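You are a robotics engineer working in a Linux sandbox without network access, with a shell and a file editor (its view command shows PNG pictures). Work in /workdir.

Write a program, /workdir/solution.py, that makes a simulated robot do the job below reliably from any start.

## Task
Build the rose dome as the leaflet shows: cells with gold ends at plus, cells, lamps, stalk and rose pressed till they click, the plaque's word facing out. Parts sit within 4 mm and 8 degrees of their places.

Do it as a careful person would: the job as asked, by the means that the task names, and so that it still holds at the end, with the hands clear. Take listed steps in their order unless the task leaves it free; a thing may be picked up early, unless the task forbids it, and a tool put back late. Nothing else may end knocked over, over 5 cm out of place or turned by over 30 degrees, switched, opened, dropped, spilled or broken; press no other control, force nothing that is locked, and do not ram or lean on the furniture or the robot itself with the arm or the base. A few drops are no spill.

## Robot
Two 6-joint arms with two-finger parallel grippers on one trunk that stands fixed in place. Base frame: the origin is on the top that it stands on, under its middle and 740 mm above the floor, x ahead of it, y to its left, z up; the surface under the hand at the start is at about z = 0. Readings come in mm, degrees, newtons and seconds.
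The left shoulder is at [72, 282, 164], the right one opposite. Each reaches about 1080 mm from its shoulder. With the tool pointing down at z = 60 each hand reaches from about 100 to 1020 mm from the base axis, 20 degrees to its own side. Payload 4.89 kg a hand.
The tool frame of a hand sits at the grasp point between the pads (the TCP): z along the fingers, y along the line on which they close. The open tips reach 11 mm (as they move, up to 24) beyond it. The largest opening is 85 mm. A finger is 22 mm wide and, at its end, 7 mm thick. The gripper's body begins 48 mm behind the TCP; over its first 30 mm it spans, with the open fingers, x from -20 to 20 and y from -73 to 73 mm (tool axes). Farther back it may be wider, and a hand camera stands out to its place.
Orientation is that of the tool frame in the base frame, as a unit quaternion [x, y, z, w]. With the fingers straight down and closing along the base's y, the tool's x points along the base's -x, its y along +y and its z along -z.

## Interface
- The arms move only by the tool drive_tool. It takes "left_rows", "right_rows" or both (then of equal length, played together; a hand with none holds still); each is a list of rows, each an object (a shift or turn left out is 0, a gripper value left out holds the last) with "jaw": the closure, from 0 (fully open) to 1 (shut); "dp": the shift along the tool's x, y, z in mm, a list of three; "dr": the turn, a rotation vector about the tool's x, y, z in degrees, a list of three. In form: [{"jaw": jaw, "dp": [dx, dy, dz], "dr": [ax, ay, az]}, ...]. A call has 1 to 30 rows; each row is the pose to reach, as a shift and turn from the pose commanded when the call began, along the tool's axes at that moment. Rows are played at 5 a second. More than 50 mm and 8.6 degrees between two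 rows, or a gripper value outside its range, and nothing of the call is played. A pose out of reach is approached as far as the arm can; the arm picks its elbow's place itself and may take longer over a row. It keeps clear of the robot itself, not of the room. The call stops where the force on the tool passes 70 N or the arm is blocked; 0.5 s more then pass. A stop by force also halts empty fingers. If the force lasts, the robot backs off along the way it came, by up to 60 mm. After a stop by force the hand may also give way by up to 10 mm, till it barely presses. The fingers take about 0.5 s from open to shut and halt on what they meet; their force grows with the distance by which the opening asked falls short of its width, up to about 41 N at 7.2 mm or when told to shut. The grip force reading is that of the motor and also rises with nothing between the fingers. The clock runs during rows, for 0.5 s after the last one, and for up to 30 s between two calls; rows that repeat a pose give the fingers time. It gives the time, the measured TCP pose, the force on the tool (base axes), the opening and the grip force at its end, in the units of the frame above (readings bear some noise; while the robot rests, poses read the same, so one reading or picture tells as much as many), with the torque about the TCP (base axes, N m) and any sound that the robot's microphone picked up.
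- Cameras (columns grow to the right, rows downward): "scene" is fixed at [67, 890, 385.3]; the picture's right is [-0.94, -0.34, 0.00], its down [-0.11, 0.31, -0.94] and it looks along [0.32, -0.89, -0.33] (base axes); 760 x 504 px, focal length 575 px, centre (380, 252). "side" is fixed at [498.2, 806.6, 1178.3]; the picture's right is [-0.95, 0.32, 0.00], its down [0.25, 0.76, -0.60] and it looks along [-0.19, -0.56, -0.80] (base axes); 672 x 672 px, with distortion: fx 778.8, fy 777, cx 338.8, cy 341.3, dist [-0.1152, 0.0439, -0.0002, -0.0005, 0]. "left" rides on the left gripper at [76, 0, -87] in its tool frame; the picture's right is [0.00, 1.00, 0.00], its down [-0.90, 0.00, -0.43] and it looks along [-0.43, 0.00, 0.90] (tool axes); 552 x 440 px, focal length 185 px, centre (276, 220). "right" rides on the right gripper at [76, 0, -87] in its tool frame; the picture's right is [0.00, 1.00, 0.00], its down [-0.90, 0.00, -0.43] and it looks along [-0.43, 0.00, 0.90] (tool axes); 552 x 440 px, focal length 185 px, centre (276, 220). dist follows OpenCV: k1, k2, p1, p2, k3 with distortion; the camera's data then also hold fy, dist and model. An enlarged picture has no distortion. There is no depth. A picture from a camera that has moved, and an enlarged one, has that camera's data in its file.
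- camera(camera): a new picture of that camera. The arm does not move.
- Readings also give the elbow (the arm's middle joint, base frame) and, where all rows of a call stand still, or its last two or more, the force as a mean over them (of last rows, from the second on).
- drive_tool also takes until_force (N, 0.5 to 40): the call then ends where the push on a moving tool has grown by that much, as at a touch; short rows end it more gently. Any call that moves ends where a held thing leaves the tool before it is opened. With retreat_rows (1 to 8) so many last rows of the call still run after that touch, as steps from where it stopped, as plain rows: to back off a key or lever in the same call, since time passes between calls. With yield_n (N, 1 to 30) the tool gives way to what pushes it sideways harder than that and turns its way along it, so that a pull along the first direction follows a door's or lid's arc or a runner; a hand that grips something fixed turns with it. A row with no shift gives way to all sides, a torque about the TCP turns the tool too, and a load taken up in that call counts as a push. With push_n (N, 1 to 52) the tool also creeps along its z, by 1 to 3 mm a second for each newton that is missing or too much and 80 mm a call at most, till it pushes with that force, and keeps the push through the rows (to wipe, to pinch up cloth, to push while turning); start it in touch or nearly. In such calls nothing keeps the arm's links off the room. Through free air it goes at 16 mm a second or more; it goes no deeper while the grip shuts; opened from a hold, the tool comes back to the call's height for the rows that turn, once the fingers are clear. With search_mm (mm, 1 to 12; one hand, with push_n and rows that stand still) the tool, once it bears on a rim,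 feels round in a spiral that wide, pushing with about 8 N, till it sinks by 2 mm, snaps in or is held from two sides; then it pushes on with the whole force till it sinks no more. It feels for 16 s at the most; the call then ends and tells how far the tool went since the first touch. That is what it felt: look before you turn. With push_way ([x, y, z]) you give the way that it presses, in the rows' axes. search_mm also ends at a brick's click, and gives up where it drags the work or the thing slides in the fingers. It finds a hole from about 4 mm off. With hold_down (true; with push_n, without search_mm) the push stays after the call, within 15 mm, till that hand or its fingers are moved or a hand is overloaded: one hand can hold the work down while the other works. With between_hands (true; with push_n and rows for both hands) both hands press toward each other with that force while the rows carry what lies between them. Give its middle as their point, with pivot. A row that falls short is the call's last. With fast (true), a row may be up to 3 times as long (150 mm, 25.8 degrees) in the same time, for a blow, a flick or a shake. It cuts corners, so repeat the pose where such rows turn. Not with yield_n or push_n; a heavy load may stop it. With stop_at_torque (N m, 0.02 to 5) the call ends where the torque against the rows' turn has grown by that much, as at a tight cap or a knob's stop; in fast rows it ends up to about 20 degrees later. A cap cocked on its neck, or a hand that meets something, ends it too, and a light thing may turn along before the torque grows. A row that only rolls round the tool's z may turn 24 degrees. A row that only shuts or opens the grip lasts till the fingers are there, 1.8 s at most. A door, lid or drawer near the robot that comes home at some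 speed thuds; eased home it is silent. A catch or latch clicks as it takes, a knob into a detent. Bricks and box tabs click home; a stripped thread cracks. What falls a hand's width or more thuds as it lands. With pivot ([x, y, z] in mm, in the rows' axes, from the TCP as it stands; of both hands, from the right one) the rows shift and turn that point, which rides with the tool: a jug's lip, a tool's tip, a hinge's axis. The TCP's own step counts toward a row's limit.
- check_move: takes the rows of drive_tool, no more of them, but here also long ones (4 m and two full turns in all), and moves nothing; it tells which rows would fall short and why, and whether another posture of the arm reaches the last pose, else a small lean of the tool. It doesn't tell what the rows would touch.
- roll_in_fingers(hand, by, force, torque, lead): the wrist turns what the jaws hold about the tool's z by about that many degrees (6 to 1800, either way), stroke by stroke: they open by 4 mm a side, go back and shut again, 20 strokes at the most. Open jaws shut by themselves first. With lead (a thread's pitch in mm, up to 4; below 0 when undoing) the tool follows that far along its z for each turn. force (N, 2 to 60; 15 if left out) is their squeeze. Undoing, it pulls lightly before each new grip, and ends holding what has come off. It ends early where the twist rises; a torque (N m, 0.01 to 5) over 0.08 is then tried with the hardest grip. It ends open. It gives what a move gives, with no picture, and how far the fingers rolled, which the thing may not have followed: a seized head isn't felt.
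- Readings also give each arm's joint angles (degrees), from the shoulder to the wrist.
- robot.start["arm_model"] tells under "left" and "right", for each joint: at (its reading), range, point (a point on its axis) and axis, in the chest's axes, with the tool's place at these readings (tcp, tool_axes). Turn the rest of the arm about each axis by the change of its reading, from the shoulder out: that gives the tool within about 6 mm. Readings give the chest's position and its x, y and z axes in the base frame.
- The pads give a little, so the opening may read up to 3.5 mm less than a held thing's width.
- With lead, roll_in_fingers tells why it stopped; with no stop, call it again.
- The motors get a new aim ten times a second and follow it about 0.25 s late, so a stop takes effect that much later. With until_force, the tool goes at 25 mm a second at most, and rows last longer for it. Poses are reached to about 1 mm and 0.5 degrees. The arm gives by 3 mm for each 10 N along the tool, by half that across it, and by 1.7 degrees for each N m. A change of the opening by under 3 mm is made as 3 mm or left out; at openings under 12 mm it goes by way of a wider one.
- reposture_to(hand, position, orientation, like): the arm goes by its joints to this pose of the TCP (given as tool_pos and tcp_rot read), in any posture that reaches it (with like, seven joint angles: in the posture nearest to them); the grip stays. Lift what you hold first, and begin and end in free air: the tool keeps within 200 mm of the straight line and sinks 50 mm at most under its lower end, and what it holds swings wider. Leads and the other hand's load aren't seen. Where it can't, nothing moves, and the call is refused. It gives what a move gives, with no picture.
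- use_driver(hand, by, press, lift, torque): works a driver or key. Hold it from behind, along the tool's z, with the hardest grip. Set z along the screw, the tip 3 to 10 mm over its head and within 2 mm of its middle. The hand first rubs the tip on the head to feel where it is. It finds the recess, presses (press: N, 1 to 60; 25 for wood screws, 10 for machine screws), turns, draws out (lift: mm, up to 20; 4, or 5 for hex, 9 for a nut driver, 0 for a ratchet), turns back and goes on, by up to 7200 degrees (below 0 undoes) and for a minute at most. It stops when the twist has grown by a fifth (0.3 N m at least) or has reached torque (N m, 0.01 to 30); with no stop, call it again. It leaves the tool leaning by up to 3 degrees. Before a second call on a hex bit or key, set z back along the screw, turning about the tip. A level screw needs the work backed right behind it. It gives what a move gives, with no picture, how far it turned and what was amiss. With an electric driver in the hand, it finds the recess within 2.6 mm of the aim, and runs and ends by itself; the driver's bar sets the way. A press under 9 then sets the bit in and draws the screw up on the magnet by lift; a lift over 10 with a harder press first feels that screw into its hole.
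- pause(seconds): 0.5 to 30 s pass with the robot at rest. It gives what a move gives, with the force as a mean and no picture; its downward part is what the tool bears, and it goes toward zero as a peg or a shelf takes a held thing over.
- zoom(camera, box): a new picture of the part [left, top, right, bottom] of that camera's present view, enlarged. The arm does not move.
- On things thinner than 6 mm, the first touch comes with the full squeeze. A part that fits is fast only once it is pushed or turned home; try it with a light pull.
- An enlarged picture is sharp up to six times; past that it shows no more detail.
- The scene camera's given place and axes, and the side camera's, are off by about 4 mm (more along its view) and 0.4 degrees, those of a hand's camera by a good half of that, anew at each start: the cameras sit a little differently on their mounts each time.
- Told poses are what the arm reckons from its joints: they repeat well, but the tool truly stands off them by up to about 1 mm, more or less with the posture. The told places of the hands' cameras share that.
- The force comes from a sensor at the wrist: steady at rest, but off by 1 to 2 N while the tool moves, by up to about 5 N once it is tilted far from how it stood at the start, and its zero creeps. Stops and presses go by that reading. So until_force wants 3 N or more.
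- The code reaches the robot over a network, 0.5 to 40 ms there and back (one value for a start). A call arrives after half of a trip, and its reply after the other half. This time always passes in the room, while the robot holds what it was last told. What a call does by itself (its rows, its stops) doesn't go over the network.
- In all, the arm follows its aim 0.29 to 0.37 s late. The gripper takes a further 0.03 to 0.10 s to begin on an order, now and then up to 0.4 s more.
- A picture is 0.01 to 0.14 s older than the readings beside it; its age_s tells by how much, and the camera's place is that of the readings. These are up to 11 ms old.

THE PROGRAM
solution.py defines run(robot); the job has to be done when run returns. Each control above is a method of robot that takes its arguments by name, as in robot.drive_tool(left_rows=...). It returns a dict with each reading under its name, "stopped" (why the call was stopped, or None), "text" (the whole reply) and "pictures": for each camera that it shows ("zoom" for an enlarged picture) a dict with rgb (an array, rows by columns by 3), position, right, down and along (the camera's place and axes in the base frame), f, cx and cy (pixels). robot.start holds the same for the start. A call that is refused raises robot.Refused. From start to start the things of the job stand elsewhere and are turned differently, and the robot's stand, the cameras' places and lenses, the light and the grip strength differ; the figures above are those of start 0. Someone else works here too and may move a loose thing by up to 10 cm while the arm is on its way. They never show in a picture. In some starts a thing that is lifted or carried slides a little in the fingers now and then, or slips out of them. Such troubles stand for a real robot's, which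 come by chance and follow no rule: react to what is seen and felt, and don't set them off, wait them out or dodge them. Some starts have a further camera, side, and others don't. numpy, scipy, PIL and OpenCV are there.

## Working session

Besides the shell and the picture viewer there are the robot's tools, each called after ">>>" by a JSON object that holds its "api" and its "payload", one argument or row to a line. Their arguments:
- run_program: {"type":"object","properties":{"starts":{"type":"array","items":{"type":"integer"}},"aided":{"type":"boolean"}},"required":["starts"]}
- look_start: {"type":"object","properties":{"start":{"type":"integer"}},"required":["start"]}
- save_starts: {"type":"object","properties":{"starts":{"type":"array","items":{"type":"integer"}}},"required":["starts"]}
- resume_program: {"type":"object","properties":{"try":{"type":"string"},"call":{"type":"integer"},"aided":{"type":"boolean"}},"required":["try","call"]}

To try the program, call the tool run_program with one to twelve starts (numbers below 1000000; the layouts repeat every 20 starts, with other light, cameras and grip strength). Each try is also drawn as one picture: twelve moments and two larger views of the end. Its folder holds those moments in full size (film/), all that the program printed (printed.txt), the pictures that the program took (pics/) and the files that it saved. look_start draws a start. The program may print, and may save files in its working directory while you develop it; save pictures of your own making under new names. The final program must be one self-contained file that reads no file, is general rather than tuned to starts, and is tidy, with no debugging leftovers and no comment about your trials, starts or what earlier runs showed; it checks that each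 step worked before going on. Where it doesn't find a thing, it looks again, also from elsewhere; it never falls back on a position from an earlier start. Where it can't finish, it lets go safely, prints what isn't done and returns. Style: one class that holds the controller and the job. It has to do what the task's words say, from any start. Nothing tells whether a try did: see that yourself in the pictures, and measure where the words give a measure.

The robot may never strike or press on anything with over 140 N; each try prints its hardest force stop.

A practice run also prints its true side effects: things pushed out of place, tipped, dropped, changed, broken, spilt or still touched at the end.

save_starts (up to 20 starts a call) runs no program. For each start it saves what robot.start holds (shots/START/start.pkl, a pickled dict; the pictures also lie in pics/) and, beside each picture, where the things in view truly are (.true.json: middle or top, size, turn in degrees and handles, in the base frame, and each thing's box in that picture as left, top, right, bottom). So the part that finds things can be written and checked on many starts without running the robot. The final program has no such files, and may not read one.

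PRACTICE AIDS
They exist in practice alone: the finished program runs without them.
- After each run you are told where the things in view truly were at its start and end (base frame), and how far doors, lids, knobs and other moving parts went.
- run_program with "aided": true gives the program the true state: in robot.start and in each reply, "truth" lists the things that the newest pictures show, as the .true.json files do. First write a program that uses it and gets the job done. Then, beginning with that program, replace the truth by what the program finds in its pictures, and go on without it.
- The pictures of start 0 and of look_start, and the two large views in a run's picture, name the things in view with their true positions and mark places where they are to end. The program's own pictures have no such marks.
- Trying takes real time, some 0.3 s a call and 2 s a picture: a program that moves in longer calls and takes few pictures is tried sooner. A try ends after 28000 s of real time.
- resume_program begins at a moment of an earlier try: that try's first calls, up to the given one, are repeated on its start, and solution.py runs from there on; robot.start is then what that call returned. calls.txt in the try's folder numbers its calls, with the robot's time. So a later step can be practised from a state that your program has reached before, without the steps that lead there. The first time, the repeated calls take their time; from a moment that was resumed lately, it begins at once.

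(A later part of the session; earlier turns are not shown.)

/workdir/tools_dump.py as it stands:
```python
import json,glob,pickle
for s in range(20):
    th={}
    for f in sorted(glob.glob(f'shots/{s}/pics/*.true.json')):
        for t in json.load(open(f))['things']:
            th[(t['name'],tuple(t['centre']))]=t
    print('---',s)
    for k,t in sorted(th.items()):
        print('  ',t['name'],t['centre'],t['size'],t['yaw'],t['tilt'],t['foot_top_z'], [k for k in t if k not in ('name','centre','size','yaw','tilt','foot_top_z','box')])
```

```bash
cd /workdir; python3 tools_dump.py | tail -n +161 | cut -c1-110; python3 -c "
import pickle
for s in range(20):
    d=pickle.load(open(f'shots/{s}/start.pkl','rb'))
    print(s,d['left_tool_pos'],d['left_tcp_rot'],d['right_tool_pos'],d['right_tcp_rot'],d['chest position'],list(d['pictures']),d['pictures']['left']['f'],d['pictures']['right']['f'],d['pictures']['scene']['position'],d['pictures']['scene']['f'])
"
```

```text
   rose leaf collar [285.0, -397.0, 17.0] [96.0, 26.0, 17.0] -177.0 0 [8.0, 25.0] []
   rose stalk [332.0, -209.0, 48.0] [13.0, 13.0, 76.0] -102.0 0 [10.0, 86.0] []
   velvet rose head [122.0, -194.0, 27.0] [50.0, 49.0, 53.0] 147.0 0 [0.0, 53.0] []
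--- 11
   battery cell [246.0, 403.0, 15.0] [50.0, 14.0, 14.0] -89.0 11 [7.0, 23.0] []
   battery cell [247.0, 313.0, 15.0] [50.0, 14.0, 14.0] -89.0 11 [7.0, 23.0] []
   brass plaque [232.0, -282.0, 22.0] [50.0, 2.0, 28.0] -86.0 0 [8.0, 36.0] []
   clear dome [415.0, -173.0, 88.0] [118.0, 118.0, 160.0] 150.0 0 [8.0, 168.0] []
   dome base [402.0, 34.0, 15.0] [140.0, 167.0, 30.0] 92.0 0 [0.0, 30.0] []
   lamp plug [343.0, 473.0, 15.0] [14.0, 14.0, 29.0] 34.0 90 [8.0, 22.0] []
   lamp plug [491.0, 411.0, 15.0] [14.0, 14.0, 29.0] 24.0 90 [8.0, 22.0] []
   moss deck [438.0, 277.0, 17.0] [104.0, 106.0, 18.0] 120.0 0 [8.0, 26.0] []
   rose dome leaflet [628.0, 47.0, 133.0] [420.0, 193.0, 265.0] -91.0 0 [0.0, 265.0] []
   rose dome parts board [355.0, 360.0, 10.0] [240.0, 300.0, 20.0] -89.0 0 [0.0, 20.0] []
   rose dome trimmings board [335.0, -235.0, 11.0] [240.0, 300.0, 21.0] -86.0 0 [0.0, 21.0] []
   rose leaf collar [329.0, -366.0, 10.0] [96.0, 26.0, 17.0] 136.0 16 [-11.0, 31.0] []
   rose stalk [305.0, -162.0, 48.0] [13.0, 13.0, 76.0] -86.0 0 [10.0, 86.0] []
   velvet rose head [199.0, -188.0, 35.0] [50.0, 49.0, 53.0] 138.0 0 [8.0, 61.0] []
--- 12
   battery cell [204.0, 313.0, 15.0] [50.0, 14.0, 14.0] -83.0 11 [7.0, 23.0] []
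   battery cell [215.0, 224.0, 15.0] [50.0, 14.0, 14.0] -83.0 11 [7.0, 23.0] []
   brass plaque [252.0, -332.0, 22.0] [50.0, 2.0, 28.0] -80.0 0 [8.0, 36.0] []
   clear dome [433.0, -228.0, 88.0] [118.0, 118.0, 160.0] -4.0 0 [8.0, 168.0] []
   dome base [303.0, 7.0, 15.0] [140.0, 167.0, 30.0] 72.0 0 [0.0, 30.0] []
   lamp plug [381.0, 209.0, 15.0] [14.0, 14.0, 29.0] 36.0 90 [8.0, 22.0] []
   lamp plug [422.0, 160.0, 7.0] [14.0, 14.0, 29.0] 102.0 90 [-1.0, 15.0] []
   moss deck [382.0, 360.0, 17.0] [104.0, 106.0, 18.0] 80.0 0 [8.0, 26.0] []
   rose dome leaflet [636.0, -11.0, 133.0] [420.0, 193.0, 265.0] -91.0 0 [0.0, 265.0] []
   rose dome parts board [318.0, 281.0, 10.0] [240.0, 300.0, 20.0] -83.0 0 [0.0, 20.0] []
   rose dome trimmings board [348.0, -275.0, 11.0] [240.0, 300.0, 21.0] -80.0 0 [0.0, 21.0] []
   rose leaf collar [324.0, -388.0, 17.0] [96.0, 26.0, 17.0] 56.0 0 [8.0, 25.0] []
   rose stalk [311.0, -205.0, 48.0] [13.0, 13.0, 76.0] -80.0 0 [10.0, 86.0] []
   velvet rose head [237.0, -196.0, 35.0] [50.0, 49.0, 53.0] -74.0 0 [8.0, 61.0] []
--- 13
   battery cell [251.0, 245.0, 15.0] [50.0, 14.0, 14.0] -90.0 11 [7.0, 23.0] []
   battery cell [251.0, 335.0, 15.0] [50.0, 14.0, 14.0] -90.0 11 [7.0, 23.0] []
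   brass plaque [262.0, -316.0, 22.0] [50.0, 2.0, 28.0] -91.0 0 [8.0, 36.0] []
   clear dome [443.0, -356.0, 88.0] [118.0, 118.0, 160.0] 178.0 0 [8.0, 168.0] []
   dome base [280.0, 36.0, 15.0] [140.0, 167.0, 30.0] 119.0 0 [0.0, 30.0] []
   lamp plug [282.0, 282.0, 15.0] [14.0, 14.0, 29.0] -167.0 90 [8.0, 22.0] []
   lamp plug [427.0, 202.0, 15.0] [14.0, 14.0, 29.0] 110.0 90 [8.0, 22.0] []
   moss deck [456.0, 380.0, 17.0] [104.0, 106.0, 18.0] 68.0 0 [8.0, 26.0] []
   rose dome leaflet [635.0, 3.0, 133.0] [420.0, 193.0, 265.0] -91.0 0 [0.0, 265.0] []
   rose dome parts board [360.0, 290.0, 10.0] [240.0, 300.0, 20.0] -90.0 0 [0.0, 20.0] []
   rose dome trimmings board [367.0, -277.0, 11.0] [240.0, 300.0, 21.0] -91.0 0 [0.0, 21.0] []
   rose leaf collar [326.0, -395.0, 17.0] [96.0, 26.0, 17.0] 127.0 0 [8.0, 25.0] []
   rose stalk [343.0, -201.0, 48.0] [13.0, 13.0, 76.0] -91.0 0 [10.0, 86.0] []
   velvet rose head [162.0, -191.0, 27.0] [50.0, 49.0, 53.0] -141.0 0 [0.0, 53.0] []
--- 14
   battery cell [203.0, 277.0, 15.0] [50.0, 14.0, 14.0] -92.0 11 [7.0, 23.0] []
   battery cell [205.0, 367.0, 15.0] [50.0, 14.0, 14.0] -92.0 11 [7.0, 23.0] []
   brass plaque [182.0, -312.0, 22.0] [50.0, 2.0, 28.0] -94.0 0 [8.0, 36.0] []
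   clear dome [430.0, -374.0, 86.0] [118.0, 118.0, 160.0] 75.0 6 [-2.0, 173.0] []
   dome base [334.0, -33.0, 15.0] [140.0, 167.0, 30.0] -170.0 0 [0.0, 30.0] []
   lamp plug [235.0, 207.0, 15.0] [14.0, 14.0, 29.0] 4.0 90 [8.0, 22.0] []
   lamp plug [242.0, 387.0, 15.0] [14.0, 14.0, 29.0] 134.0 90 [8.0, 22.0] []
   moss deck [462.0, 362.0, 17.0] [104.0, 106.0, 18.0] 53.0 0 [8.0, 26.0] []
   rose dome leaflet [591.0, 8.0, 133.0] [420.0, 193.0, 265.0] -90.0 0 [0.0, 265.0] []
   rose dome parts board [313.0, 319.0, 10.0] [240.0, 300.0, 20.0] -92.0 0 [0.0, 20.0] []
   rose dome trimmings board [290.0, -279.0, 11.0] [240.0, 300.0, 21.0] -94.0 0 [0.0, 21.0] []
   rose leaf collar [388.0, -238.0, 17.0] [96.0, 26.0, 17.0] -16.0 0 [8.0, 25.0] []
   rose stalk [270.0, -203.0, 48.0] [13.0, 13.0, 76.0] -94.0 0 [10.0, 86.0] []
   velvet rose head [188.0, -154.0, 35.0] [50.0, 49.0, 53.0] 142.0 0 [8.0, 61.0] []
--- 15
   battery cell [217.0, 374.0, 15.0] [50.0, 14.0, 14.0] -86.0 11 [7.0, 23.0] []
   battery cell [223.0, 285.0, 15.0] [50.0, 14.0, 14.0] -86.0 11 [7.0, 23.0] []
   brass plaque [255.0, -270.0, 22.0] [50.0, 2.0, 28.0] -90.0 0 [8.0, 36.0] []
   clear dome [477.0, -237.0, 88.0] [118.0, 118.0, 160.0] 171.0 0 [8.0, 168.0] []
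   dome base [385.0, 44.0, 15.0] [140.0, 167.0, 30.0] -24.0 0 [0.0, 30.0] []
   lamp plug [356.0, 207.0, 8.0] [14.0, 14.0, 29.0] -5.0 98 [-2.0, 18.0] []
   lamp plug [443.0, 256.0, 15.0] [14.0, 14.0, 29.0] 98.0 90 [8.0, 22.0] []
   moss deck [489.0, 357.0, 16.0] [104.0, 106.0, 18.0] 83.0 7 [-1.0, 33.0] []
   rose dome leaflet [635.0, 55.0, 133.0] [420.0, 193.0, 265.0] -90.0 0 [0.0, 265.0] []
   rose dome parts board [329.0, 337.0, 10.0] [240.0, 300.0, 20.0] -86.0 0 [0.0, 20.0] []
   rose dome trimmings board [360.0, -230.0, 11.0] [240.0, 300.0, 21.0] -90.0 0 [0.0, 21.0] []
   rose leaf collar [330.0, -286.0, 17.0] [96.0, 26.0, 17.0] 19.0 0 [8.0, 25.0] []
   rose stalk [335.0, -155.0, 48.0] [13.0, 13.0, 76.0] -90.0 0 [10.0, 86.0] []
   velvet rose head [230.0, -206.0, 35.0] [50.0, 49.0, 53.0] 95.0 0 [8.0, 61.0] []
--- 16
   battery cell [253.0, 189.0, 15.0] [50.0, 14.0, 14.0] -91.0 11 [7.0, 23.0] []
   battery cell [255.0, 279.0, 15.0] [50.0, 14.0, 14.0] -91.0 11 [7.0, 23.0] []
   brass plaque [255.0, -379.0, 22.0] [50.0, 2.0, 28.0] -91.0 0 [8.0, 36.0] []
   clear dome [441.0, -378.0, 88.0] [118.0, 118.0, 160.0] 164.0 0 [8.0, 168.0] []
   dome base [390.0, -59.0, 15.0] [140.0, 167.0, 30.0] 71.0 0 [0.0, 30.0] []
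   lamp plug [296.0, 334.0, 15.0] [14.0, 14.0, 29.0] -8.0 90 [8.0, 22.0] []
   lamp plug [329.0, 320.0, 15.0] [14.0, 14.0, 29.0] 81.0 90 [8.0, 22.0] []
   moss deck [446.0, 266.0, 17.0] [104.0, 106.0, 18.0] -154.0 0 [8.0, 26.0] []
   rose dome leaflet [636.0, -72.0, 133.0] [420.0, 193.0, 265.0] -90.0 0 [0.0, 265.0] []
   rose dome parts board [363.0, 232.0, 10.0] [240.0, 300.0, 20.0] -91.0 0 [0.0, 20.0] []
   rose dome trimmings board [361.0, -341.0, 11.0] [240.0, 300.0, 21.0] -91.0 0 [0.0, 21.0] []
   rose leaf collar [439.0, -235.0, 17.0] [96.0, 26.0, 17.0] -145.0 0 [8.0, 25.0] []
   rose stalk [337.0, -266.0, 48.0] [13.0, 13.0, 76.0] -91.0 0 [10.0, 86.0] []
   velvet rose head [248.0, -237.0, 35.0] [50.0, 49.0, 53.0] -26.0 0 [8.0, 61.0] []
--- 17
   battery cell [237.0, 323.0, 15.0] [50.0, 14.0, 14.0] -97.0 11 [7.0, 23.0] []
   battery cell [248.0, 412.0, 15.0] [50.0, 14.0, 14.0] -97.0 11 [7.0, 23.0] []
   brass plaque [255.0, -270.0, 22.0] [50.0, 2.0, 28.0] -90.0 0 [8.0, 36.0] []
   clear dome [457.0, -247.0, 88.0] [118.0, 118.0, 160.0] 85.0 0 [8.0, 168.0] []
   dome base [320.0, 58.0, 15.0] [140.0, 167.0, 30.0] 37.0 0 [0.0, 30.0] []
   lamp plug [281.0, 405.0, 15.0] [14.0, 14.0, 29.0] -129.0 90 [8.0, 22.0] []
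   lamp plug [390.0, 361.0, 15.0] [14.0, 14.0, 29.0] -122.0 90 [8.0, 22.0] []
   moss deck [388.0, 254.0, 17.0] [104.0, 106.0, 18.0] 95.0 0 [8.0, 26.0] []
   rose dome leaflet [637.0, 19.0, 133.0] [420.0, 193.0, 265.0] -90.0 0 [0.0, 265.0] []
   rose dome parts board [350.0, 354.0, 10.0] [240.0, 300.0, 20.0] -97.0 0 [0.0, 20.0] []
   rose dome trimmings board [360.0, -230.0, 11.0] [240.0, 300.0, 21.0] -90.0 0 [0.0, 21.0] []
   rose leaf collar [317.0, -357.0, 15.0] [96.0, 26.0, 17.0] 105.0 18 [-9.0, 38.0] []
   rose stalk [335.0, -155.0, 48.0] [13.0, 13.0, 76.0] -90.0 0 [10.0, 86.0] []
   velvet rose head [166.0, -188.0, 27.0] [50.0, 49.0, 53.0] 20.0 0 [0.0, 53.0] []
--- 18
   battery cell [210.0, 297.0, 15.0] [50.0, 14.0, 14.0] -109.0 11 [7.0, 23.0] []
   battery cell [239.0, 382.0, 15.0] [50.0, 14.0, 14.0] -109.0 11 [7.0, 23.0] []
   brass plaque [244.0, -273.0, 22.0] [50.0, 2.0, 28.0] -88.0 0 [8.0, 36.0] []
   clear dome [425.0, -186.0, 88.0] [118.0, 118.0, 160.0] 164.0 0 [8.0, 168.0] []
   dome base [324.0, 11.0, 15.0] [140.0, 167.0, 30.0] -98.0 0 [0.0, 30.0] []
   lamp plug [336.0, 401.0, 15.0] [14.0, 14.0, 29.0] 22.0 90 [8.0, 22.0] []
   lamp plug [409.0, 399.0, 15.0] [14.0, 14.0, 29.0] 32.0 90 [8.0, 22.0] []
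   moss deck [334.0, 218.0, 17.0] [104.0, 106.0, 18.0] 23.0 0 [8.0, 26.0] []
   rose dome leaflet [639.0, 35.0, 133.0] [420.0, 193.0, 265.0] -90.0 0 [0.0, 265.0] []
   rose dome parts board [328.0, 305.0, 10.0] [240.0, 300.0, 20.0] -109.0 0 [0.0, 20.0] []
   rose dome trimmings board [348.0, -229.0, 11.0] [240.0, 300.0, 21.0] -88.0 0 [0.0, 21.0] []
   rose leaf collar [321.0, -344.0, 17.0] [96.0, 26.0, 17.0] 30.0 0 [8.0, 25.0] []
   rose stalk [320.0, -155.0, 48.0] [13.0, 13.0, 76.0] -88.0 0 [10.0, 86.0] []
   velvet rose head [175.0, -179.0, 27.0] [50.0, 49.0, 53.0] 42.0 0 [0.0, 53.0] []
--- 19
   battery cell [187.0, 299.0, 15.0] [50.0, 14.0, 14.0] -87.0 11 [7.0, 23.0] []
   battery cell [192.0, 209.0, 15.0] [50.0, 14.0, 14.0] -87.0 11 [7.0, 23.0] []
   brass plaque [210.0, -366.0, 22.0] [50.0, 2.0, 28.0] -88.0 0 [8.0, 36.0] []
   clear dome [399.0, -400.0, 88.0] [118.0, 118.0, 160.0] -88.0 0 [8.0, 168.0] []
   dome base [208.0, 3.0, 15.0] [140.0, 167.0, 30.0] -126.0 0 [0.0, 30.0] []
   lamp plug [235.0, 250.0, 15.0] [14.0, 14.0, 29.0] -12.0 90 [8.0, 22.0] []
   lamp plug [353.0, 178.0, 15.0] [14.0, 14.0, 29.0] -40.0 90 [8.0, 22.0] []
   moss deck [413.0, 333.0, 17.0] [104.0, 106.0, 18.0] 92.0 0 [8.0, 26.0] []
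   rose dome leaflet [585.0, -45.0, 133.0] [420.0, 193.0, 265.0] -90.0 0 [0.0, 265.0] []
   rose dome parts board [298.0, 260.0, 10.0] [240.0, 300.0, 20.0] -87.0 0 [0.0, 20.0] []
   rose leaf collar [270.0, -340.0, 17.0] [96.0, 26.0, 17.0] 63.0 0 [8.0, 25.0] []
   rose stalk [285.0, -247.0, 48.0] [13.0, 13.0, 76.0] -88.0 0 [10.0, 86.0] []
   velvet rose head [176.0, -221.0, 35.0] [50.0, 49.0, 53.0] 67.0 0 [8.0, 61.0] []
0 [665.2, 336.6, 283.5] [0.0, 1.0, 0.0, 0.0] [508.9, -236.3, 301.0] [0.0, 1.0, 0.0, 0.0] [-0.1, -0.1, 164.0] ['scene', 'right', 'left', 'side'] 185.0 185.0 [ 67.  890.  385.3] 575.4
1 [593.2, 226.3, 309.4] [0.0, 1.0, 0.0, 0.0] [562.3, -197.8, 287.7] [0.0, 1.0, 0.001, 0.001] [0.0, -0.1, 164.1] ['scene', 'right', 'left', 'side'] 185.0 185.0 [280.6 819.7 674.4] 550.5
2 [504.3, 247.5, 319.1] [-0.001, 1.0, 0.001, -0.001] [546.1, -129.1, 338.6] [-0.001, 1.0, 0.0, 0.001] [-0.2, -0.0, 164.0] ['scene', 'right', 'left', 'side'] 185.0 185.0 [278.5 900.8 656. ] 496.3
3 [542.9, 299.6, 306.6] [0.0, 1.0, 0.0, 0.0] [629.4, -206.6, 281.2] [0.0, 1.0, -0.001, -0.001] [-0.0, -0.1, 163.9] ['scene', 'right', 'left', 'side'] 185.0 185.0 [ 49.  752.6 727.8] 683.8
4 [519.7, 211.0, 290.1] [0.0, 1.0, 0.0, -0.001] [518.4, -215.0, 289.1] [0.0, 1.0, 0.0, -0.001] [-0.0, -0.1, 164.0] ['scene', 'right', 'left', 'side'] 185.0 185.0 [-16.1 822.8 658.8] 583.2
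5 [554.1, 86.6, 329.6] [0.0, 1.0, 0.0, 0.0] [559.7, -494.7, 317.5] [-0.001, 1.0, 0.0, 0.0] [-0.1, -0.1, 163.9] ['scene', 'right', 'left', 'side'] 185.0 185.0 [361.8 759.3 746.7] 621.3
6 [559.3, 49.0, 341.0] [0.0, 1.0, 0.0, 0.0] [569.9, -463.7, 310.0] [0.0, 1.0, 0.0, 0.001] [-0.0, 0.0, 164.0] ['scene', 'right', 'left', 'side'] 185.0 185.0 [-215.7  985.9  880.7] 692.4
7 [542.4, 142.7, 324.0] [-0.001, 1.0, -0.001, 0.001] [653.3, -370.6, 278.3] [-0.001, 1.0, -0.001, 0.0] [-0.1, -0.1, 164.1] ['scene', 'right', 'left', 'side'] 185.0 185.0 [ 91.8 940.9 430.4] 692.4
8 [569.2, 172.9, 284.7] [0.0, 1.0, 0.0, 0.0] [648.3, -327.2, 273.8] [0.0, 1.0, 0.0, 0.0] [-0.1, 0.1, 164.0] ['scene', 'right', 'left', 'side'] 185.0 185.0 [226.7 899.1 653.3] 516.6
9 [531.4, 354.5, 318.6] [0.0, 1.0, 0.0, 0.001] [537.3, -161.3, 266.5] [0.0, 1.0, 0.0, 0.0] [-0.0, -0.1, 164.1] ['scene', 'right', 'left', 'side'] 185.0 185.0 [-227.6 1070.7  780.5] 692.4
10 [551.9, 104.0, 317.3] [-0.001, 1.0, 0.0, 0.0] [598.2, -327.5, 348.4] [-0.001, 1.0, 0.0, 0.0] [0.0, -0.0, 163.9] ['scene', 'right', 'left', 'side'] 185.0 185.0 [-202.2  457.1  839.9] 524.8
11 [486.3, 280.2, 345.0] [0.0, 1.0, 0.0, 0.0] [622.2, -186.1, 280.4] [0.0, 1.0, 0.0, 0.0] [0.1, -0.2, 164.1] ['scene', 'right', 'left', 'side'] 185.0 185.0 [-243.2  911.9 1510. ] 692.4
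12 [531.6, 179.6, 277.6] [0.0, 1.0, 0.0, 0.0] [500.6, -253.2, 276.1] [0.0, 1.0, 0.0, 0.0] [0.0, 0.1, 164.0] ['scene', 'right', 'left', 'side'] 185.0 185.0 [ 307.7 1177.9 1358.2] 692.4
13 [543.9, 138.3, 332.0] [0.0, 1.0, 0.0, 0.001] [491.2, -270.8, 345.3] [0.0, 1.0, 0.0, -0.001] [-0.0, -0.1, 164.0] ['scene', 'right', 'left', 'side'] 185.0 185.0 [175.5 749.8 745.9] 623.1
14 [518.4, 214.5, 297.4] [0.0, 1.0, 0.0, 0.0] [483.1, -285.1, 338.6] [0.001, 1.0, 0.0, 0.0] [0.1, -0.1, 163.9] ['scene', 'right', 'left', 'side'] 185.0 185.0 [  39.   823.2 1187.7] 679.6
15 [597.3, 245.7, 251.1] [0.0, 1.0, 0.0, -0.001] [522.7, -203.4, 304.0] [0.0, 1.0, 0.0, 0.0] [0.0, 0.0, 163.8] ['scene', 'right', 'left', 'side'] 185.0 185.0 [456.2 813.8 608.9] 611.4
16 [598.8, 145.9, 284.9] [0.0, 1.0, 0.001, 0.0] [599.6, -434.0, 283.3] [0.0, 1.0, 0.0, -0.001] [0.3, 0.0, 163.9] ['scene', 'right', 'left', 'side'] 185.0 185.0 [232.1 773.3 641.1] 600.3
17 [580.2, 302.4, 313.4] [0.0, 1.0, -0.001, 0.0] [534.3, -169.2, 270.7] [0.0, 1.0, 0.0, 0.0] [0.1, 0.0, 164.0] ['scene', 'right', 'left', 'side'] 185.0 185.0 [334.9 762.8 723.7] 639.9
18 [502.8, 248.2, 332.4] [-0.001, 1.0, 0.0, -0.002] [642.2, -271.9, 291.1] [0.001, 1.0, 0.0, 0.001] [0.1, 0.2, 164.0] ['scene', 'right', 'left', 'side'] 185.0 185.0 [  80.3  725.2 1205.5] 647.7
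19 [560.3, 31.6, 246.6] [0.0, 1.0, 0.0, 0.0] [597.3, -457.6, 348.4] [0.0, 1.0, 0.0, 0.0] [-0.0, -0.1, 164.0] ['scene', 'right', 'left', 'side'] 185.0 185.0 [-97.6  -9.1 842.5] 382.7
```

```bash
cd /workdir; python3 -c "
from PIL import Image
import numpy as np
for name,cam in (('a','side'),('b','scene')):
    ims=[Image.open(f'shots/{s}/pics/000_{cam}.png').convert('RGB') for s in (1,2,4,6,11,19)]
    w,h=ims[0].size
    o=Image.new('RGB',(w*3,h*2))
    for i,im in enumerate(ims): o.paste(im,((i%3)*w,(i//3)*h))
    o.save(f'pics/m_{name}.png')
"
```

```text
(no output)
```

View /workdir/pics/m_a.png

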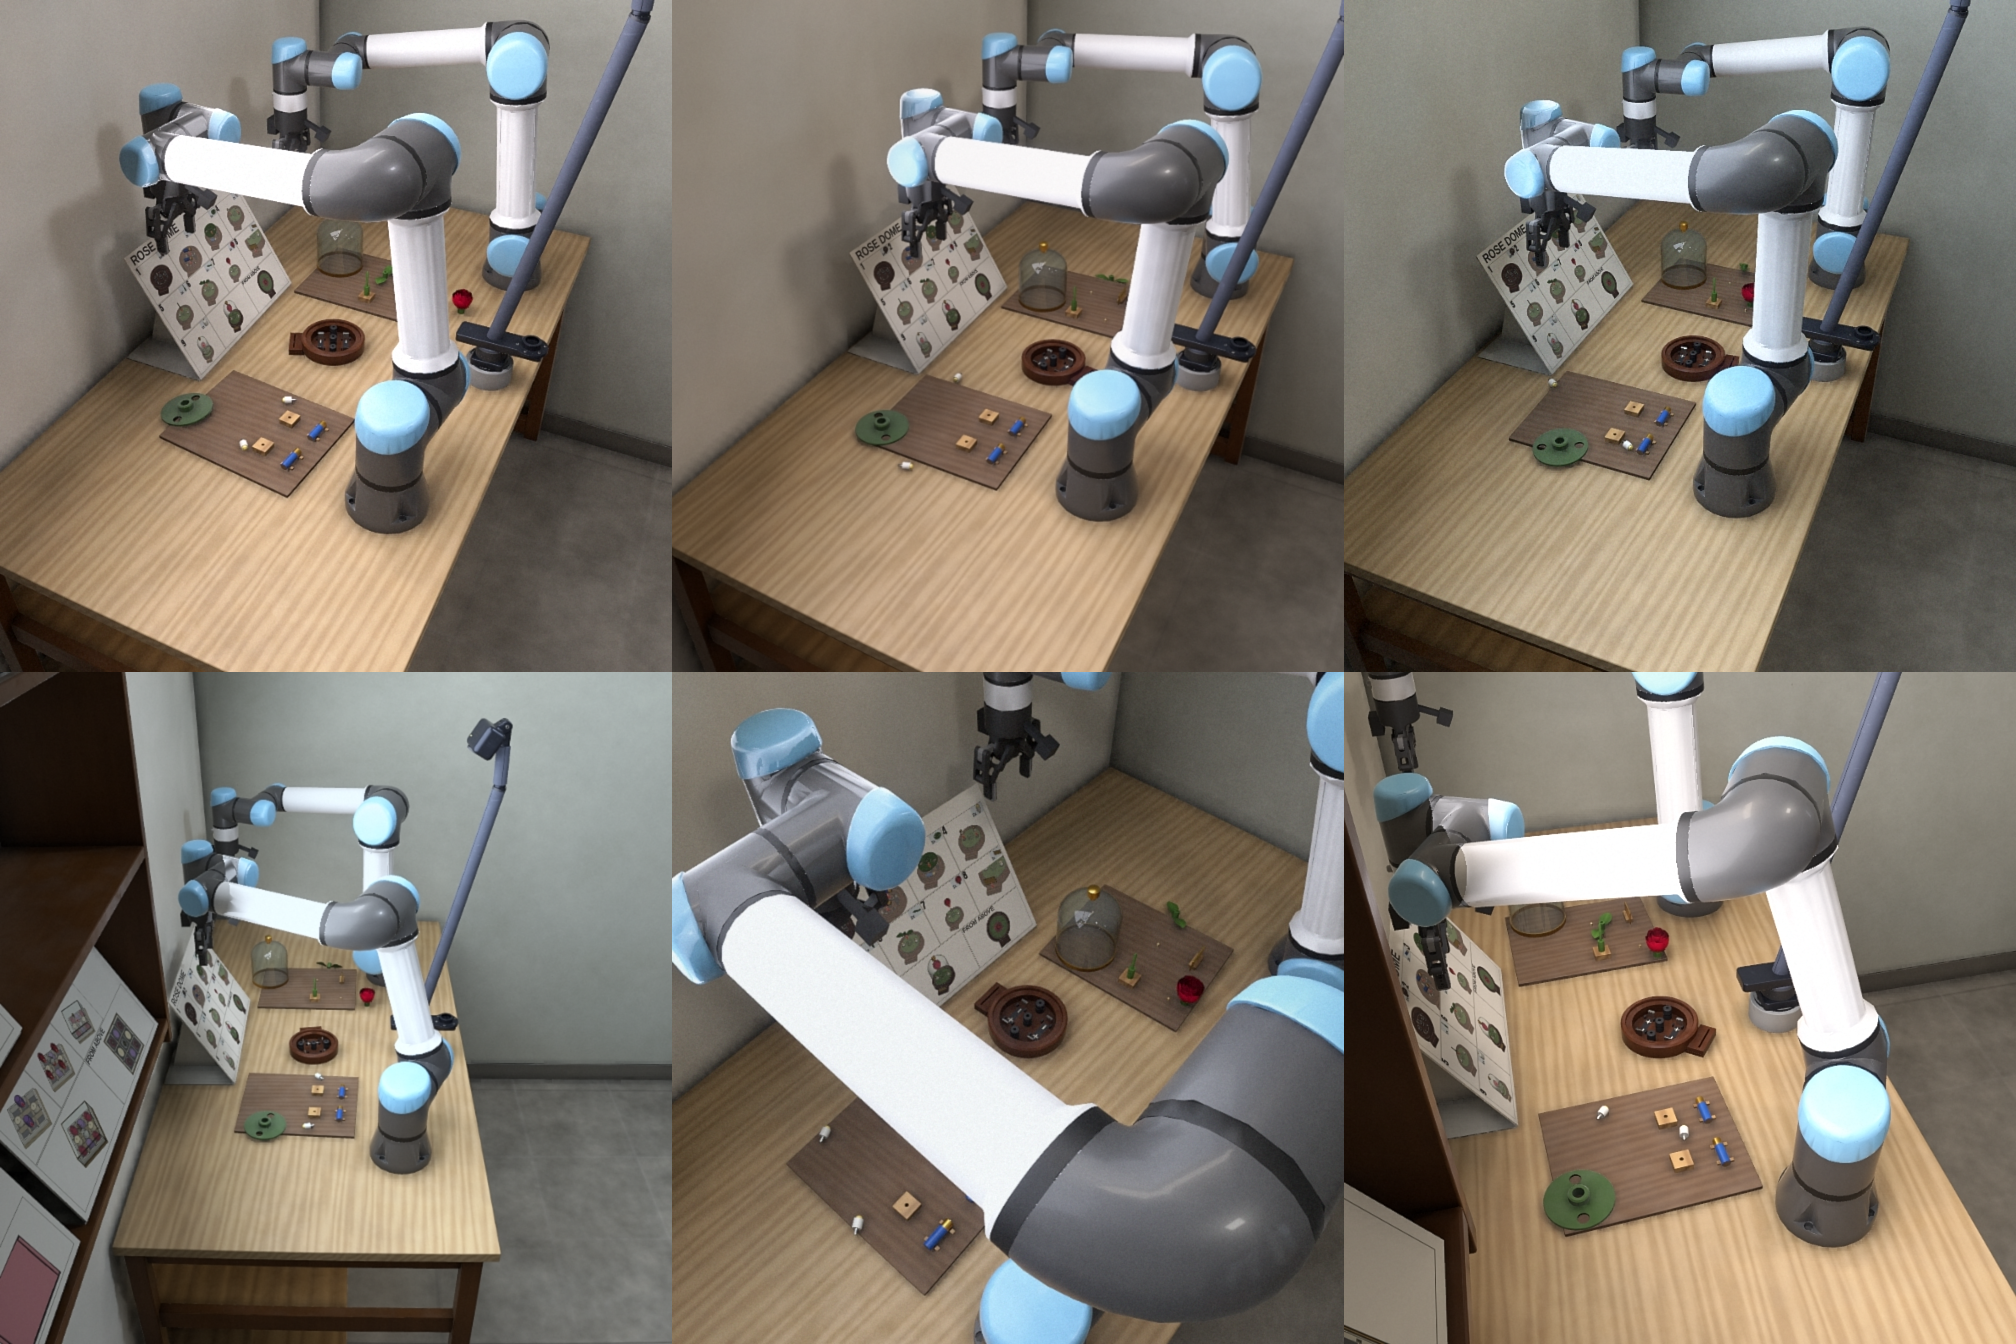

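View /workdir/pics/m_b.png

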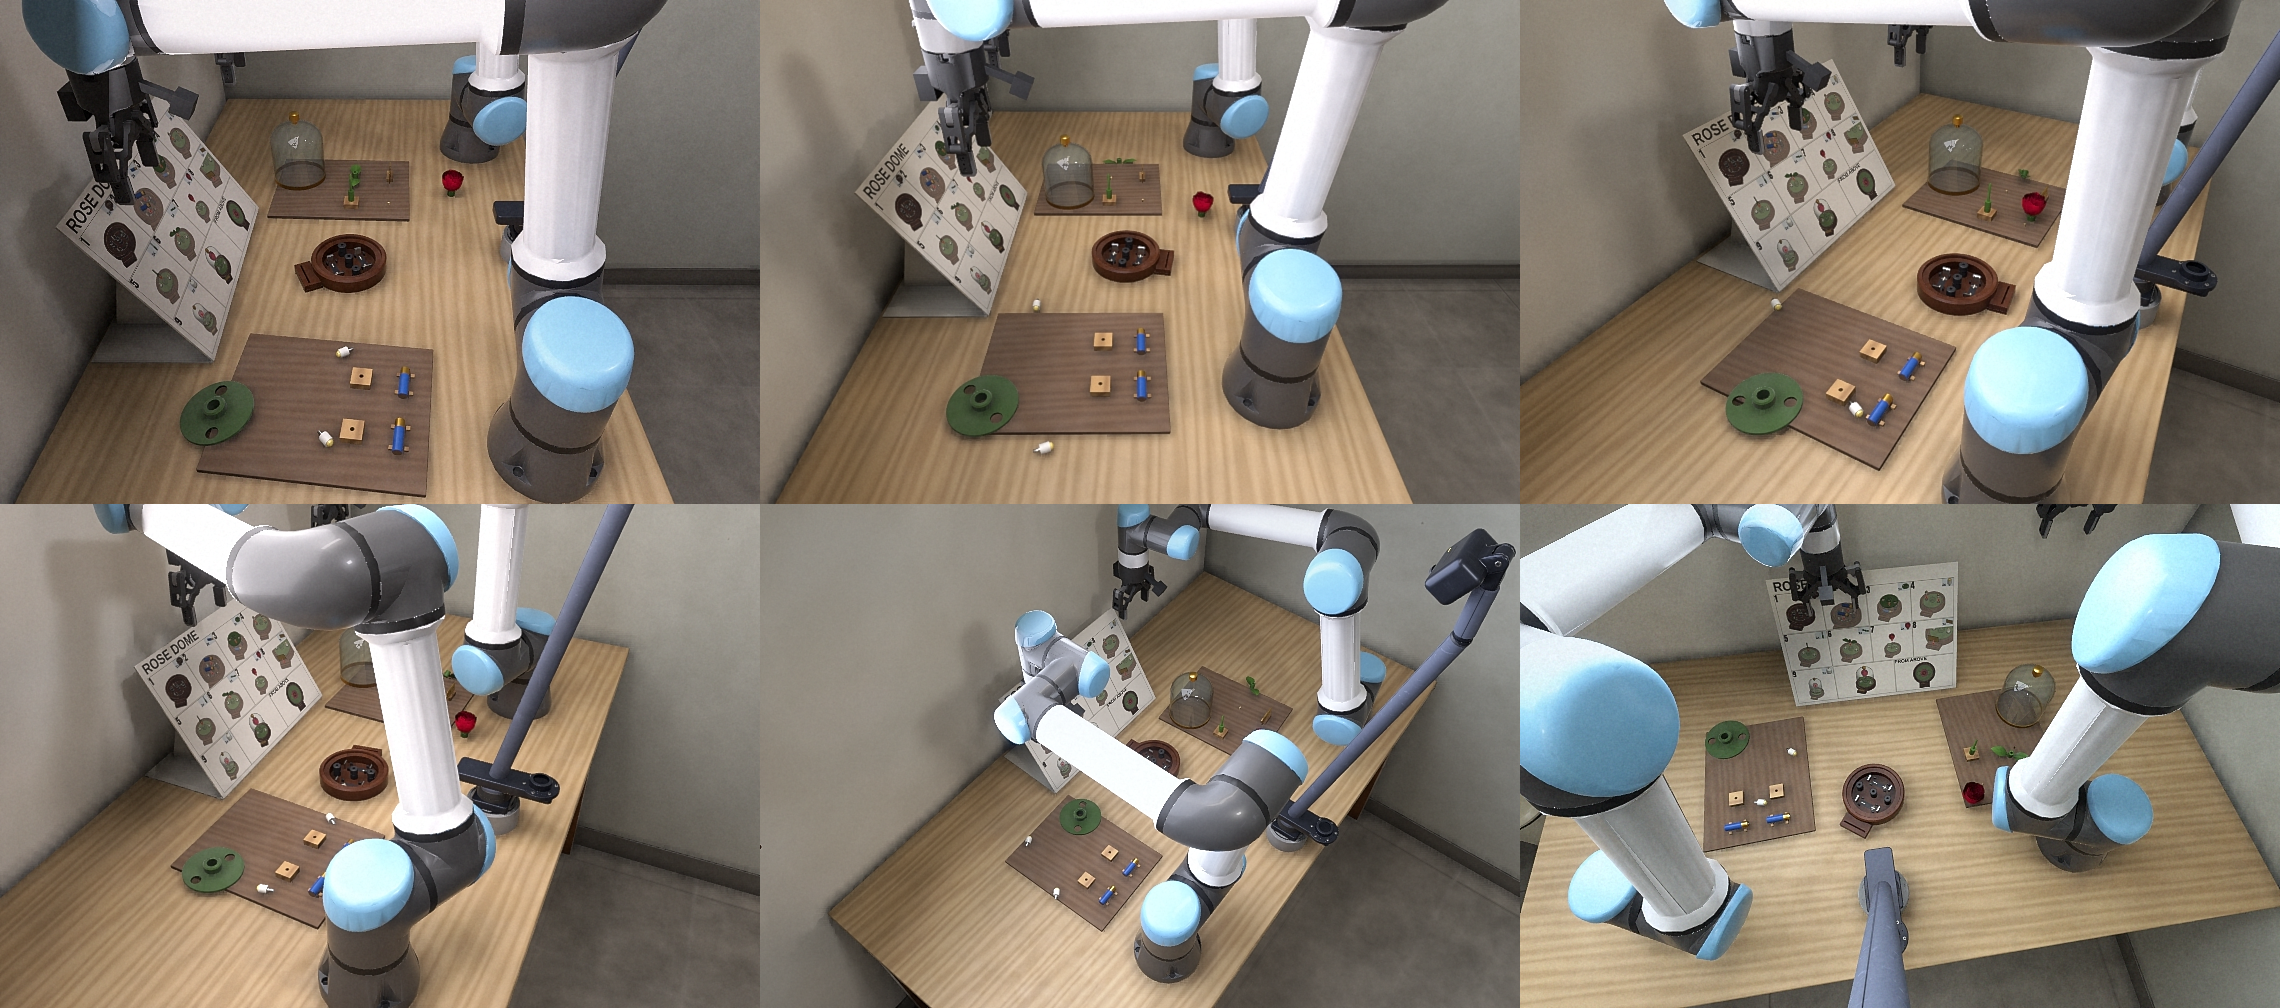

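```bash
mkdir -p /workdir/dev; cd /workdir; cat > dev/base0.py <<'E'
import numpy as np, cv2, pickle, time
from scipy.spatial.transform import Rotation as Rot
CAM_P=np.array([76.,0,-87]); CAM_R=np.array([[0,1,0],[-0.9026,0,-0.4305],[-0.4305,0,0.9026]]).T
def down(yaw=0,pitch=0):
    "tool down, -x of tool heading yaw; pitch tilts the fingers toward heading"
    return (Rot.from_euler('z',yaw,degrees=True)*Rot.from_euler('y',-pitch,degrees=True)*Rot.from_quat([0,1,0,0])).as_matrix()
class B:
    def __init__(s,robot):
        s.r=robot; s.last=robot.start; s.n=0
    def pose(s,h):
        return np.array(s.last[h+'_tool_pos']),Rot.from_quat(s.last[h+'_tcp_rot']).as_matrix()
    def move(s,h,p,R=None,jaw=None,step=40,**kw):
        p0,R0=s.pose(h)
        if R is None: R=R0
        dp=R0.T@(np.array(p,float)-p0); dr=Rot.from_matrix(R0.T@R).as_rotvec(degrees=True)
        n=int(max(1,np.ceil(np.linalg.norm(dp)/step),np.ceil(np.linalg.norm(dr)/8)))
        if n>30:
            s.move(h,(p0+p)/2,R0@Rot.from_rotvec(dr/2,degrees=True).as_matrix(),jaw,step,**kw)
            return s.move(h,p,R,jaw,step,**kw)
        rows=[dict(dp=list(dp*(i+1)/n),dr=list(dr*(i+1)/n)) for i in range(n)]
        if jaw is not None:
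            for r in rows: r['jaw']=jaw
        s.last=s.r.drive_tool(**{h+'_rows':rows},**kw)
        q,Q=s.pose(h)
        print('move',h,np.round(p,1),'->',q,'rot err %.2f'%np.degrees(Rot.from_matrix(Q.T@R).magnitude()),s.last['stopped'],s.last[h+'_contact_force'],s.last[h+'_width'],s.last[h+'_joint angles'],list(s.last.get('pictures',{})))
        return s.last
    def campose(s,h,c,R):
        return s.move(h,np.array(c)-R@CAM_P,R)
    def save(s,name,pic):
        pickle.dump(pic,open(f'{name}.pkl','wb'))
    def zoomat(s,h,P,size,name):
        pic=s.r.camera(camera=h)['pictures'][h]
        d=np.array(P)-pic['position']; z=d@pic['along']
        u=pic['cx']+pic['f']*(d@pic['right'])/z; v=pic['cy']+pic['f']*(d@pic['down'])/z
        w=pic['f']*size/z/2
        rep=s.r.zoom(camera=h,box=[int(u-w),int(v-w*.8),int(u+w),int(v+w*.8)])
        z=rep['pictures']['zoom']; print(name,{k:v for k,v in z.items() if k!='rgb'},z['rgb'].shape,[int(u-w),int(v-w*.8),int(u+w),int(v+w*.8)])
        s.save(name,z)
E
cat dev/base0.py > solution.py; cat >> solution.py <<'E'
def run(robot):
    b=B(robot)
    import os; print(os.getcwd(),os.listdir('.'))
    b.move('left',[450,300,330])
    R=down(0,28)
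    n=np.array([-0.808,0,0.588]); up=np.array([0.588,0,0.808])
    c=np.array([629,70,133.])
    b.campose('left',c+n*300,R)
    print(b.last['text'])
    b.zoomat('left',c,450,'leaf')
    k=0
    for row in (88,-12,-112):
        for col in (150,50,-50,-150):
            b.zoomat('left',c+up*row+np.array([0,col,0]),125,f'leaf{k}'); k+=1
E
```

```text
(no output)
```

>>> {"api": "run_program", "payload": {
  "starts": [0],
  "aided": true
}}

```text
start 0: the program ran to its end; ended at 5 s after 28 calls; force stops 0; side effects: none; picture: runs/002_start0/film.png
truly, at the start (base frame, mm): dome base middle [279.0, 19.0, 15.0], turned -63.0 degrees; moss deck middle [434.0, 261.0, 16.0], turned -2.0 degrees; rose leaf collar middle [355.0, -336.0, 17.0], turned -135.0 degrees; brass plaque middle [255.0, -270.0, 22.0], turned -90.0 degrees; clear dome middle [494.0, -249.0, 88.0], turned -31.0 degrees; battery cell middle [212.0, 399.0, 15.0], turned -81.0 degrees; battery cell middle [226.0, 310.0, 15.0], turned -81.0 degrees; lamp plug middle [342.0, 391.0, 15.0], turned 46.0 degrees; lamp plug middle [354.0, 335.0, 15.0], turned 91.0 degrees; rose stalk middle [335.0, -155.0, 48.0], turned -90.0 degrees; velvet rose head middle [224.0, -167.0, 35.0], turned 142.0 degrees; rose dome trimmings board middle [360.0, -230.0, 11.0], turned -90.0 degrees; rose dome leaflet middle [629.0, 70.0, 133.0], turned -90.0 degrees; rose dome parts board middle [327.0, 371.0, 10.0], turned -81.0 degrees
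truly, at the end (base frame, mm): dome base middle [279.0, 19.0, 15.0], turned -63.0 degrees; moss deck middle [434.0, 261.0, 16.0], turned -2.0 degrees; rose leaf collar middle [355.0, -336.0, 17.0], turned -135.0 degrees; brass plaque middle [255.0, -270.0, 22.0], turned -90.0 degrees; clear dome middle [494.0, -249.0, 88.0], turned -31.0 degrees; battery cell middle [212.0, 399.0, 15.0], turned -81.0 degrees; battery cell middle [226.0, 310.0, 15.0], turned -81.0 degrees; lamp plug middle [342.0, 391.0, 15.0], turned 46.0 degrees; lamp plug middle [354.0, 335.0, 15.0], turned 91.0 degrees; rose stalk middle [335.0, -155.0, 48.0], turned -90.0 degrees; velvet rose head middle [224.0, -167.0, 35.0], turned 142.0 degrees; rose dome leaflet middle [629.0, 70.0, 133.0], turned -90.0 degrees; rose dome trimmings board middle [360.0, -230.0, 11.0], turned -90.0 degrees; rose dome parts board middle [327.0, 371.0, 10.0], turned -81.0 degrees
4, 283, 306]
leaf3 {'position': array([387.7,  70. , 311.3]), 'right': array([-4.0e-04,  1.0e+00,  2.6e-03]), 'down': array([ 0.5984, -0.0018,  0.8012]), 'along': array([ 0.8012,  0.0018, -0.5984]), 'f': 1312.8, 'cx': 939.5, 'cy': -170.3, 'age_s': 0.029} (440, 552, 3) [144, 244, 221, 306]
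leaf4 {'position': array([387.7,  70. , 311.3]), 'right': array([-4.0e-04,  1.0e+00,  2.5e-03]), 'down': array([ 0.5984, -0.0018,  0.8012]), 'along': array([ 0.8012,  0.0017, -0.5984]), 'f': 1312.8, 'cx': -373.4, 'cy': 269.7, 'age_s': 0.022} (440, 552, 3) [329, 182, 406, 244]
leaf5 {'position': array([387.7,  70. , 311.3]), 'right': array([-4.0e-04,  1.0e+00,  2.5e-03]), 'down': array([ 0.5984, -0.0018,  0.8012]), 'along': array([ 0.8012,  0.0017, -0.5984]), 'f': 1312.8, 'cx': 66.6, 'cy': 269.7, 'age_s': 0.049} (440, 552, 3) [267, 182, 344, 244]
leaf6 {'position': array([387.7,  70. , 311.3]), 'right': array([-4.0e-04,  1.0e+00,  2.4e-03]), 'down': array([ 0.5984, -0.0017,  0.8012]), 'along': array([ 0.8012,  0.0017, -0.5984]), 'f': 1312.8, 'cx': 499.5, 'cy': 269.7, 'age_s': 0.052} (440, 552, 3) [206, 182, 283, 244]
leaf7 {'position': array([387.8,  70.1, 311.3]), 'right': array([-4.0e-04,  1.0e+00,  2.4e-03]), 'down': array([ 0.5984, -0.0017,  0.8012]), 'along': array([ 0.8012,  0.0017, -0.5984]), 'f': 1312.8, 'cx': 939.5, 'cy': 269.7, 'age_s': 0.045} (440, 552, 3) [144, 182, 221, 244]
leaf8 {'position': array([387.8,  70.1, 311.3]), 'right': array([-4.0e-04,  1.0e+00,  2.4e-03]), 'down': array([ 0.5984, -0.0017,  0.8012]), 'along': array([ 0.8012,  0.0017, -0.5984]), 'f': 1334.4, 'cx': -380.4, 'cy': 714.1, 'age_s': 0.048} (440, 552, 3) [329, 121, 405, 182]
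leaf9 {'position': array([387.8,  70.1, 311.3]), 'right': array([-4.0e-04,  1.0e+00,  2.4e-03]), 'down': array([ 0.5984, -0.0017,  0.8012]), 'along': array([ 0.8012,  0.0017, -0.5984]), 'f': 1326.2, 'cx': 64.5, 'cy': 711.1, 'age_s': 0.041} (440, 552, 3) [267, 121, 344, 182]
leaf10 {'position': array([387.8,  70.1, 311.3]), 'right': array([-4.0e-04,  1.0e+00,  2.4e-03]), 'down': array([ 0.5984, -0.0017,  0.8012]), 'along': array([ 0.8012,  0.0017, -0.5984]), 'f': 1326.2, 'cx': 501.8, 'cy': 711.1, 'age_s': 0.045} (440, 552, 3) [206, 121, 283, 182]
leaf11 {'position': array([387.8,  70.1, 311.3]), 'right': array([-4.0e-04,  1.0e+00,  2.4e-03]), 'down': array([ 0.5984, -0.0017,  0.8012]), 'along': array([ 0.8012,  0.0017, -0.5984]), 'f': 1312.8, 'cx': 939.5, 'cy': 702.6, 'age_s': 0.038} (440, 552, 3) [144, 121, 221, 183]
```

```bash
cd /workdir; ls runs/002_start0 runs/002_start0/*/ ; head -30 runs/002_start0/printed.txt | cut -c1-300; head runs/002_start0/calls.txt
```

```text
runs/002_start0:
calls.txt
film
film.png
leaf.pkl
leaf0.pkl
leaf1.pkl
leaf10.pkl
leaf11.pkl
leaf2.pkl
leaf3.pkl
leaf4.pkl
leaf5.pkl
leaf6.pkl
leaf7.pkl
leaf8.pkl
leaf9.pkl
pics
printed.txt
solution.py

runs/002_start0/film/:
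00_0s.png
01_0s.png
02_0s.png
03_0s.png
04_0s.png
05_0s.png
06_5s.png
07_5s.png
08_5s.png
09_5s.png
10_5s.png
11_5s.png

runs/002_start0/pics/:
000_left.json
000_left.png
000_right.json
000_right.png
000_scene.json
000_scene.png
000_side.json
000_side.png
003_left.json
003_left.png
004_zoom.json
004_zoom.png
005_left.json
005_left.png
006_zoom.json
006_zoom.png
007_left.json
007_left.png
008_zoom.json
008_zoom.png
009_left.json
009_left.png
010_zoom.json
010_zoom.png
011_left.json
011_left.png
012_zoom.json
012_zoom.png
013_left.json
013_left.png
014_zoom.json
014_zoom.png
015_left.json
015_left.png
016_zoom.json
016_zoom.png
017_left.json
017_left.png
018_zoom.json
018_zoom.png
019_left.json
019_left.png
020_zoom.json
020_zoom.png
021_left.json
021_left.png
022_zoom.json
022_zoom.png
023_left.json
023_left.png
024_zoom.json
024_zoom.png
025_left.json
025_left.png
026_zoom.json
026_zoom.png
027_left.json
027_left.png
028_zoom.json
028_zoom.png
/workdir/runs/002_start0 ['.link', 'solution.py', 'printed.txt', 'pics']
move left [450 300 330] -> [449.1 300.6 329.9] rot err 0.23 None [0.0, 0.5, 1.2] 85.1 [-2.1, -14.7, 0.0, 105.2, 90.6, 90.0, -2.2] []
move left [494.5  70.  268.3] -> [494.3  69.3 268. ] rot err 0.41 None [-0.8, 0.8, 1.2] 85.1 [31.2, 0.4, 0.0, 111.8, 136.3, 104.0, 28.1] []
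time: 4.1
left_tool_pos: [494.3, 69.3, 268.0]
left_tcp_rot: [0.0, 0.971, 0.002, 0.239]
left_contact_force: [-0.8, 0.8, 1.2]
left_ft_torque: [-0.11, -0.01, -0.02]
left_width: 85.1
left_finger_force: 0.1
left_joint angles: [31.2, 0.4, 0.0, 111.8, 136.3, 104.0, 28.1]
left_elbow: [58.9, 413.1, 589.1]
right_tool_pos: [508.9, -236.6, 300.9]
right_tcp_rot: [0.0, 1.0, 0.0, 0.0]
right_contact_force: [-0.2, 0.0, -0.2]
right_ft_torque: [-0.01, -0.02, 0.01]
right_width: 85.1
right_finger_force: 0.0
right_joint angles: [6.2, -3.2, 0.0, 99.8, 96.7, 90.0, 6.2]
right_elbow: [35.9, -416.1, 588.0]
left joints allow a turn about the tool's z of: [200.0, -140.0]
chest position: [-0.1, -0.1, 164.0]
chest axes: [[1.0, -0.0001, 0.0], [0.0001, 1.0, 0.0], [0.0, 0.0, 1.0]]
leaf {'position': array([387.7,  69.8, 311.3]), 'right': array([-7.0e-04,  1.0e+00,  3.2e-03]), 'down': array([ 0.5985, -0.0022,  0.8011]), 'along': array([ 0.8011,  0.0023, -0.5985]), 'f': 367.3, 'cx': 278.0, 'cy': 219.0, 'age_s': 0.047} (440, 552, 3) [136, 110, 414, 331]
leaf0 {'position': array([387.7,  69.9, 311.3]), 'right': array([-6.e-04,  1.e+00,  3.e-03]), 'down': array([ 0.5985, -0.002 ,  0.8011]), 'along': array([ 0.8011,  0.0021, -0.5985]), 'f': 1309.2, 'cx': -375.1, 'cy': -169.2, 'age_s': 0.04} (440, 552, 3) [329, 244, 407, 306]
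leaf1 {'position': array([387.7,  69.9, 311.3]), 'right': array([-5.0e-04,  1.0e+00,  2.8e-03]), 'down': array([ 0.5984, -0.002 ,  0.8012]), 'along': array([ 0.8012,  0.002 , -0.5984]), 'f': 1312.8, 'cx': 59.5, 'cy': -170.3, 'age_s': 0.033} (440, 552, 3) [268, 244, 345, 306]
leaf2 {'position': array([387.7,  70. , 311.3]), 'right': array([-5.0e-04,  1.0e+00,  2.7e-03]), 'down': array([ 0.5984, -0.0019,  0.8012]), 'along': array([ 0.8012,  0.0019, -0.5984]), 'f': 1312.8, 'cx': 499.5, 'cy': -170.3, 'age_s': 0.036} (440, 552, 3) [206, 244, 283, 306]
leaf3 {'position': array([387.7,  70. , 311.3]), 'right': array([-4.0e-04,  1.0e+00,  2.6e-03]), 'down': array([ 0.5984, -0.0018,  0.8012]), 'along': array([ 0.8012,  0.0018, -0.5984]), 'f': 1312.8, 'cx': 939.5, 'cy': -170.3, 'age_s': 0.029} (440, 552, 3) [144, 244, 221, 306]
leaf4 {'position': array([387.7,  70. , 311.3]), 'right': array([-4.0e-04,  1.0e+00,  2.5e-03]), 'down': array([ 0.5984, -0.0018,  0.8012]), 'along': array([ 0.8012,  0.0017, -0.5984]), 'f': 1312.8, 'cx': -373.4, 'cy': 269.7, 'age_s': 0.022} (440, 552, 3) [329, 182, 406, 244]
leaf5 {'position': array([387.7,  70. , 311.3]), 'right': array([-4.0e-04,  1.0e+00,  2.5e-03]), 'down': array([ 0.5984, -0.0018,  0.8012]), 'along': array([ 0.8012,  0.0017, -0.5984]), 'f': 1312.8, 'cx': 66.6, 'cy': 269.7, 'age_s': 0.049} (440, 552, 3) [267, 182, 344, 244]
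1 1.9 s drive_tool
2 4.1 s drive_tool
3 4.1 s camera
4 4.1 s zoom
5 4.2 s camera
6 4.2 s zoom
7 4.2 s camera
8 4.2 s zoom
9 4.3 s camera
10 4.3 s zoom
```

```bash
cd /workdir; cat > dev/mont.py <<'E'
import sys,pickle,numpy as np
from PIL import Image,ImageDraw
def mont(files,out,cols=3,rot=False,scale=1,label=True):
    ims=[]
    for f in files:
        im=Image.fromarray(pickle.load(open(f,'rb'))['rgb']) if f.endswith('pkl') else Image.open(f).convert('RGB')
        if rot: im=im.rotate(180)
        if scale!=1: im=im.resize((int(im.width*scale),int(im.height*scale)),Image.LANCZOS)
        if label: ImageDraw.Draw(im).text((3,3),'/'.join(f.split('/')[-3:]),fill=(255,255,0))
        ims.append(im)
    w=max(i.width for i in ims);h=max(i.height for i in ims)
    o=Image.new('RGB',(w*cols,h*((len(ims)+cols-1)//cols)))
    for i,im in enumerate(ims): o.paste(im,((i%cols)*w,(i//cols)*h))
    o.save(out)
if __name__=='__main__':
    a=sys.argv[1:]; rot='-r' in a; a=[x for x in a if x!='-r']
    sc=[float(x[2:]) for x in a if x.startswith('-s')]; a=[x for x in a if not x.startswith('-s')]
    mont(a[2:],a[0],int(a[1]),rot,sc[0] if sc else 1)
E
R=runs/002_start0; python3 dev/mont.py pics/m.png 4 -r $(for i in 0 1 2 3 4 5 6 7 8 9 10 11; do echo $R/leaf$i.pkl; done)
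```

```text
(no output)
```

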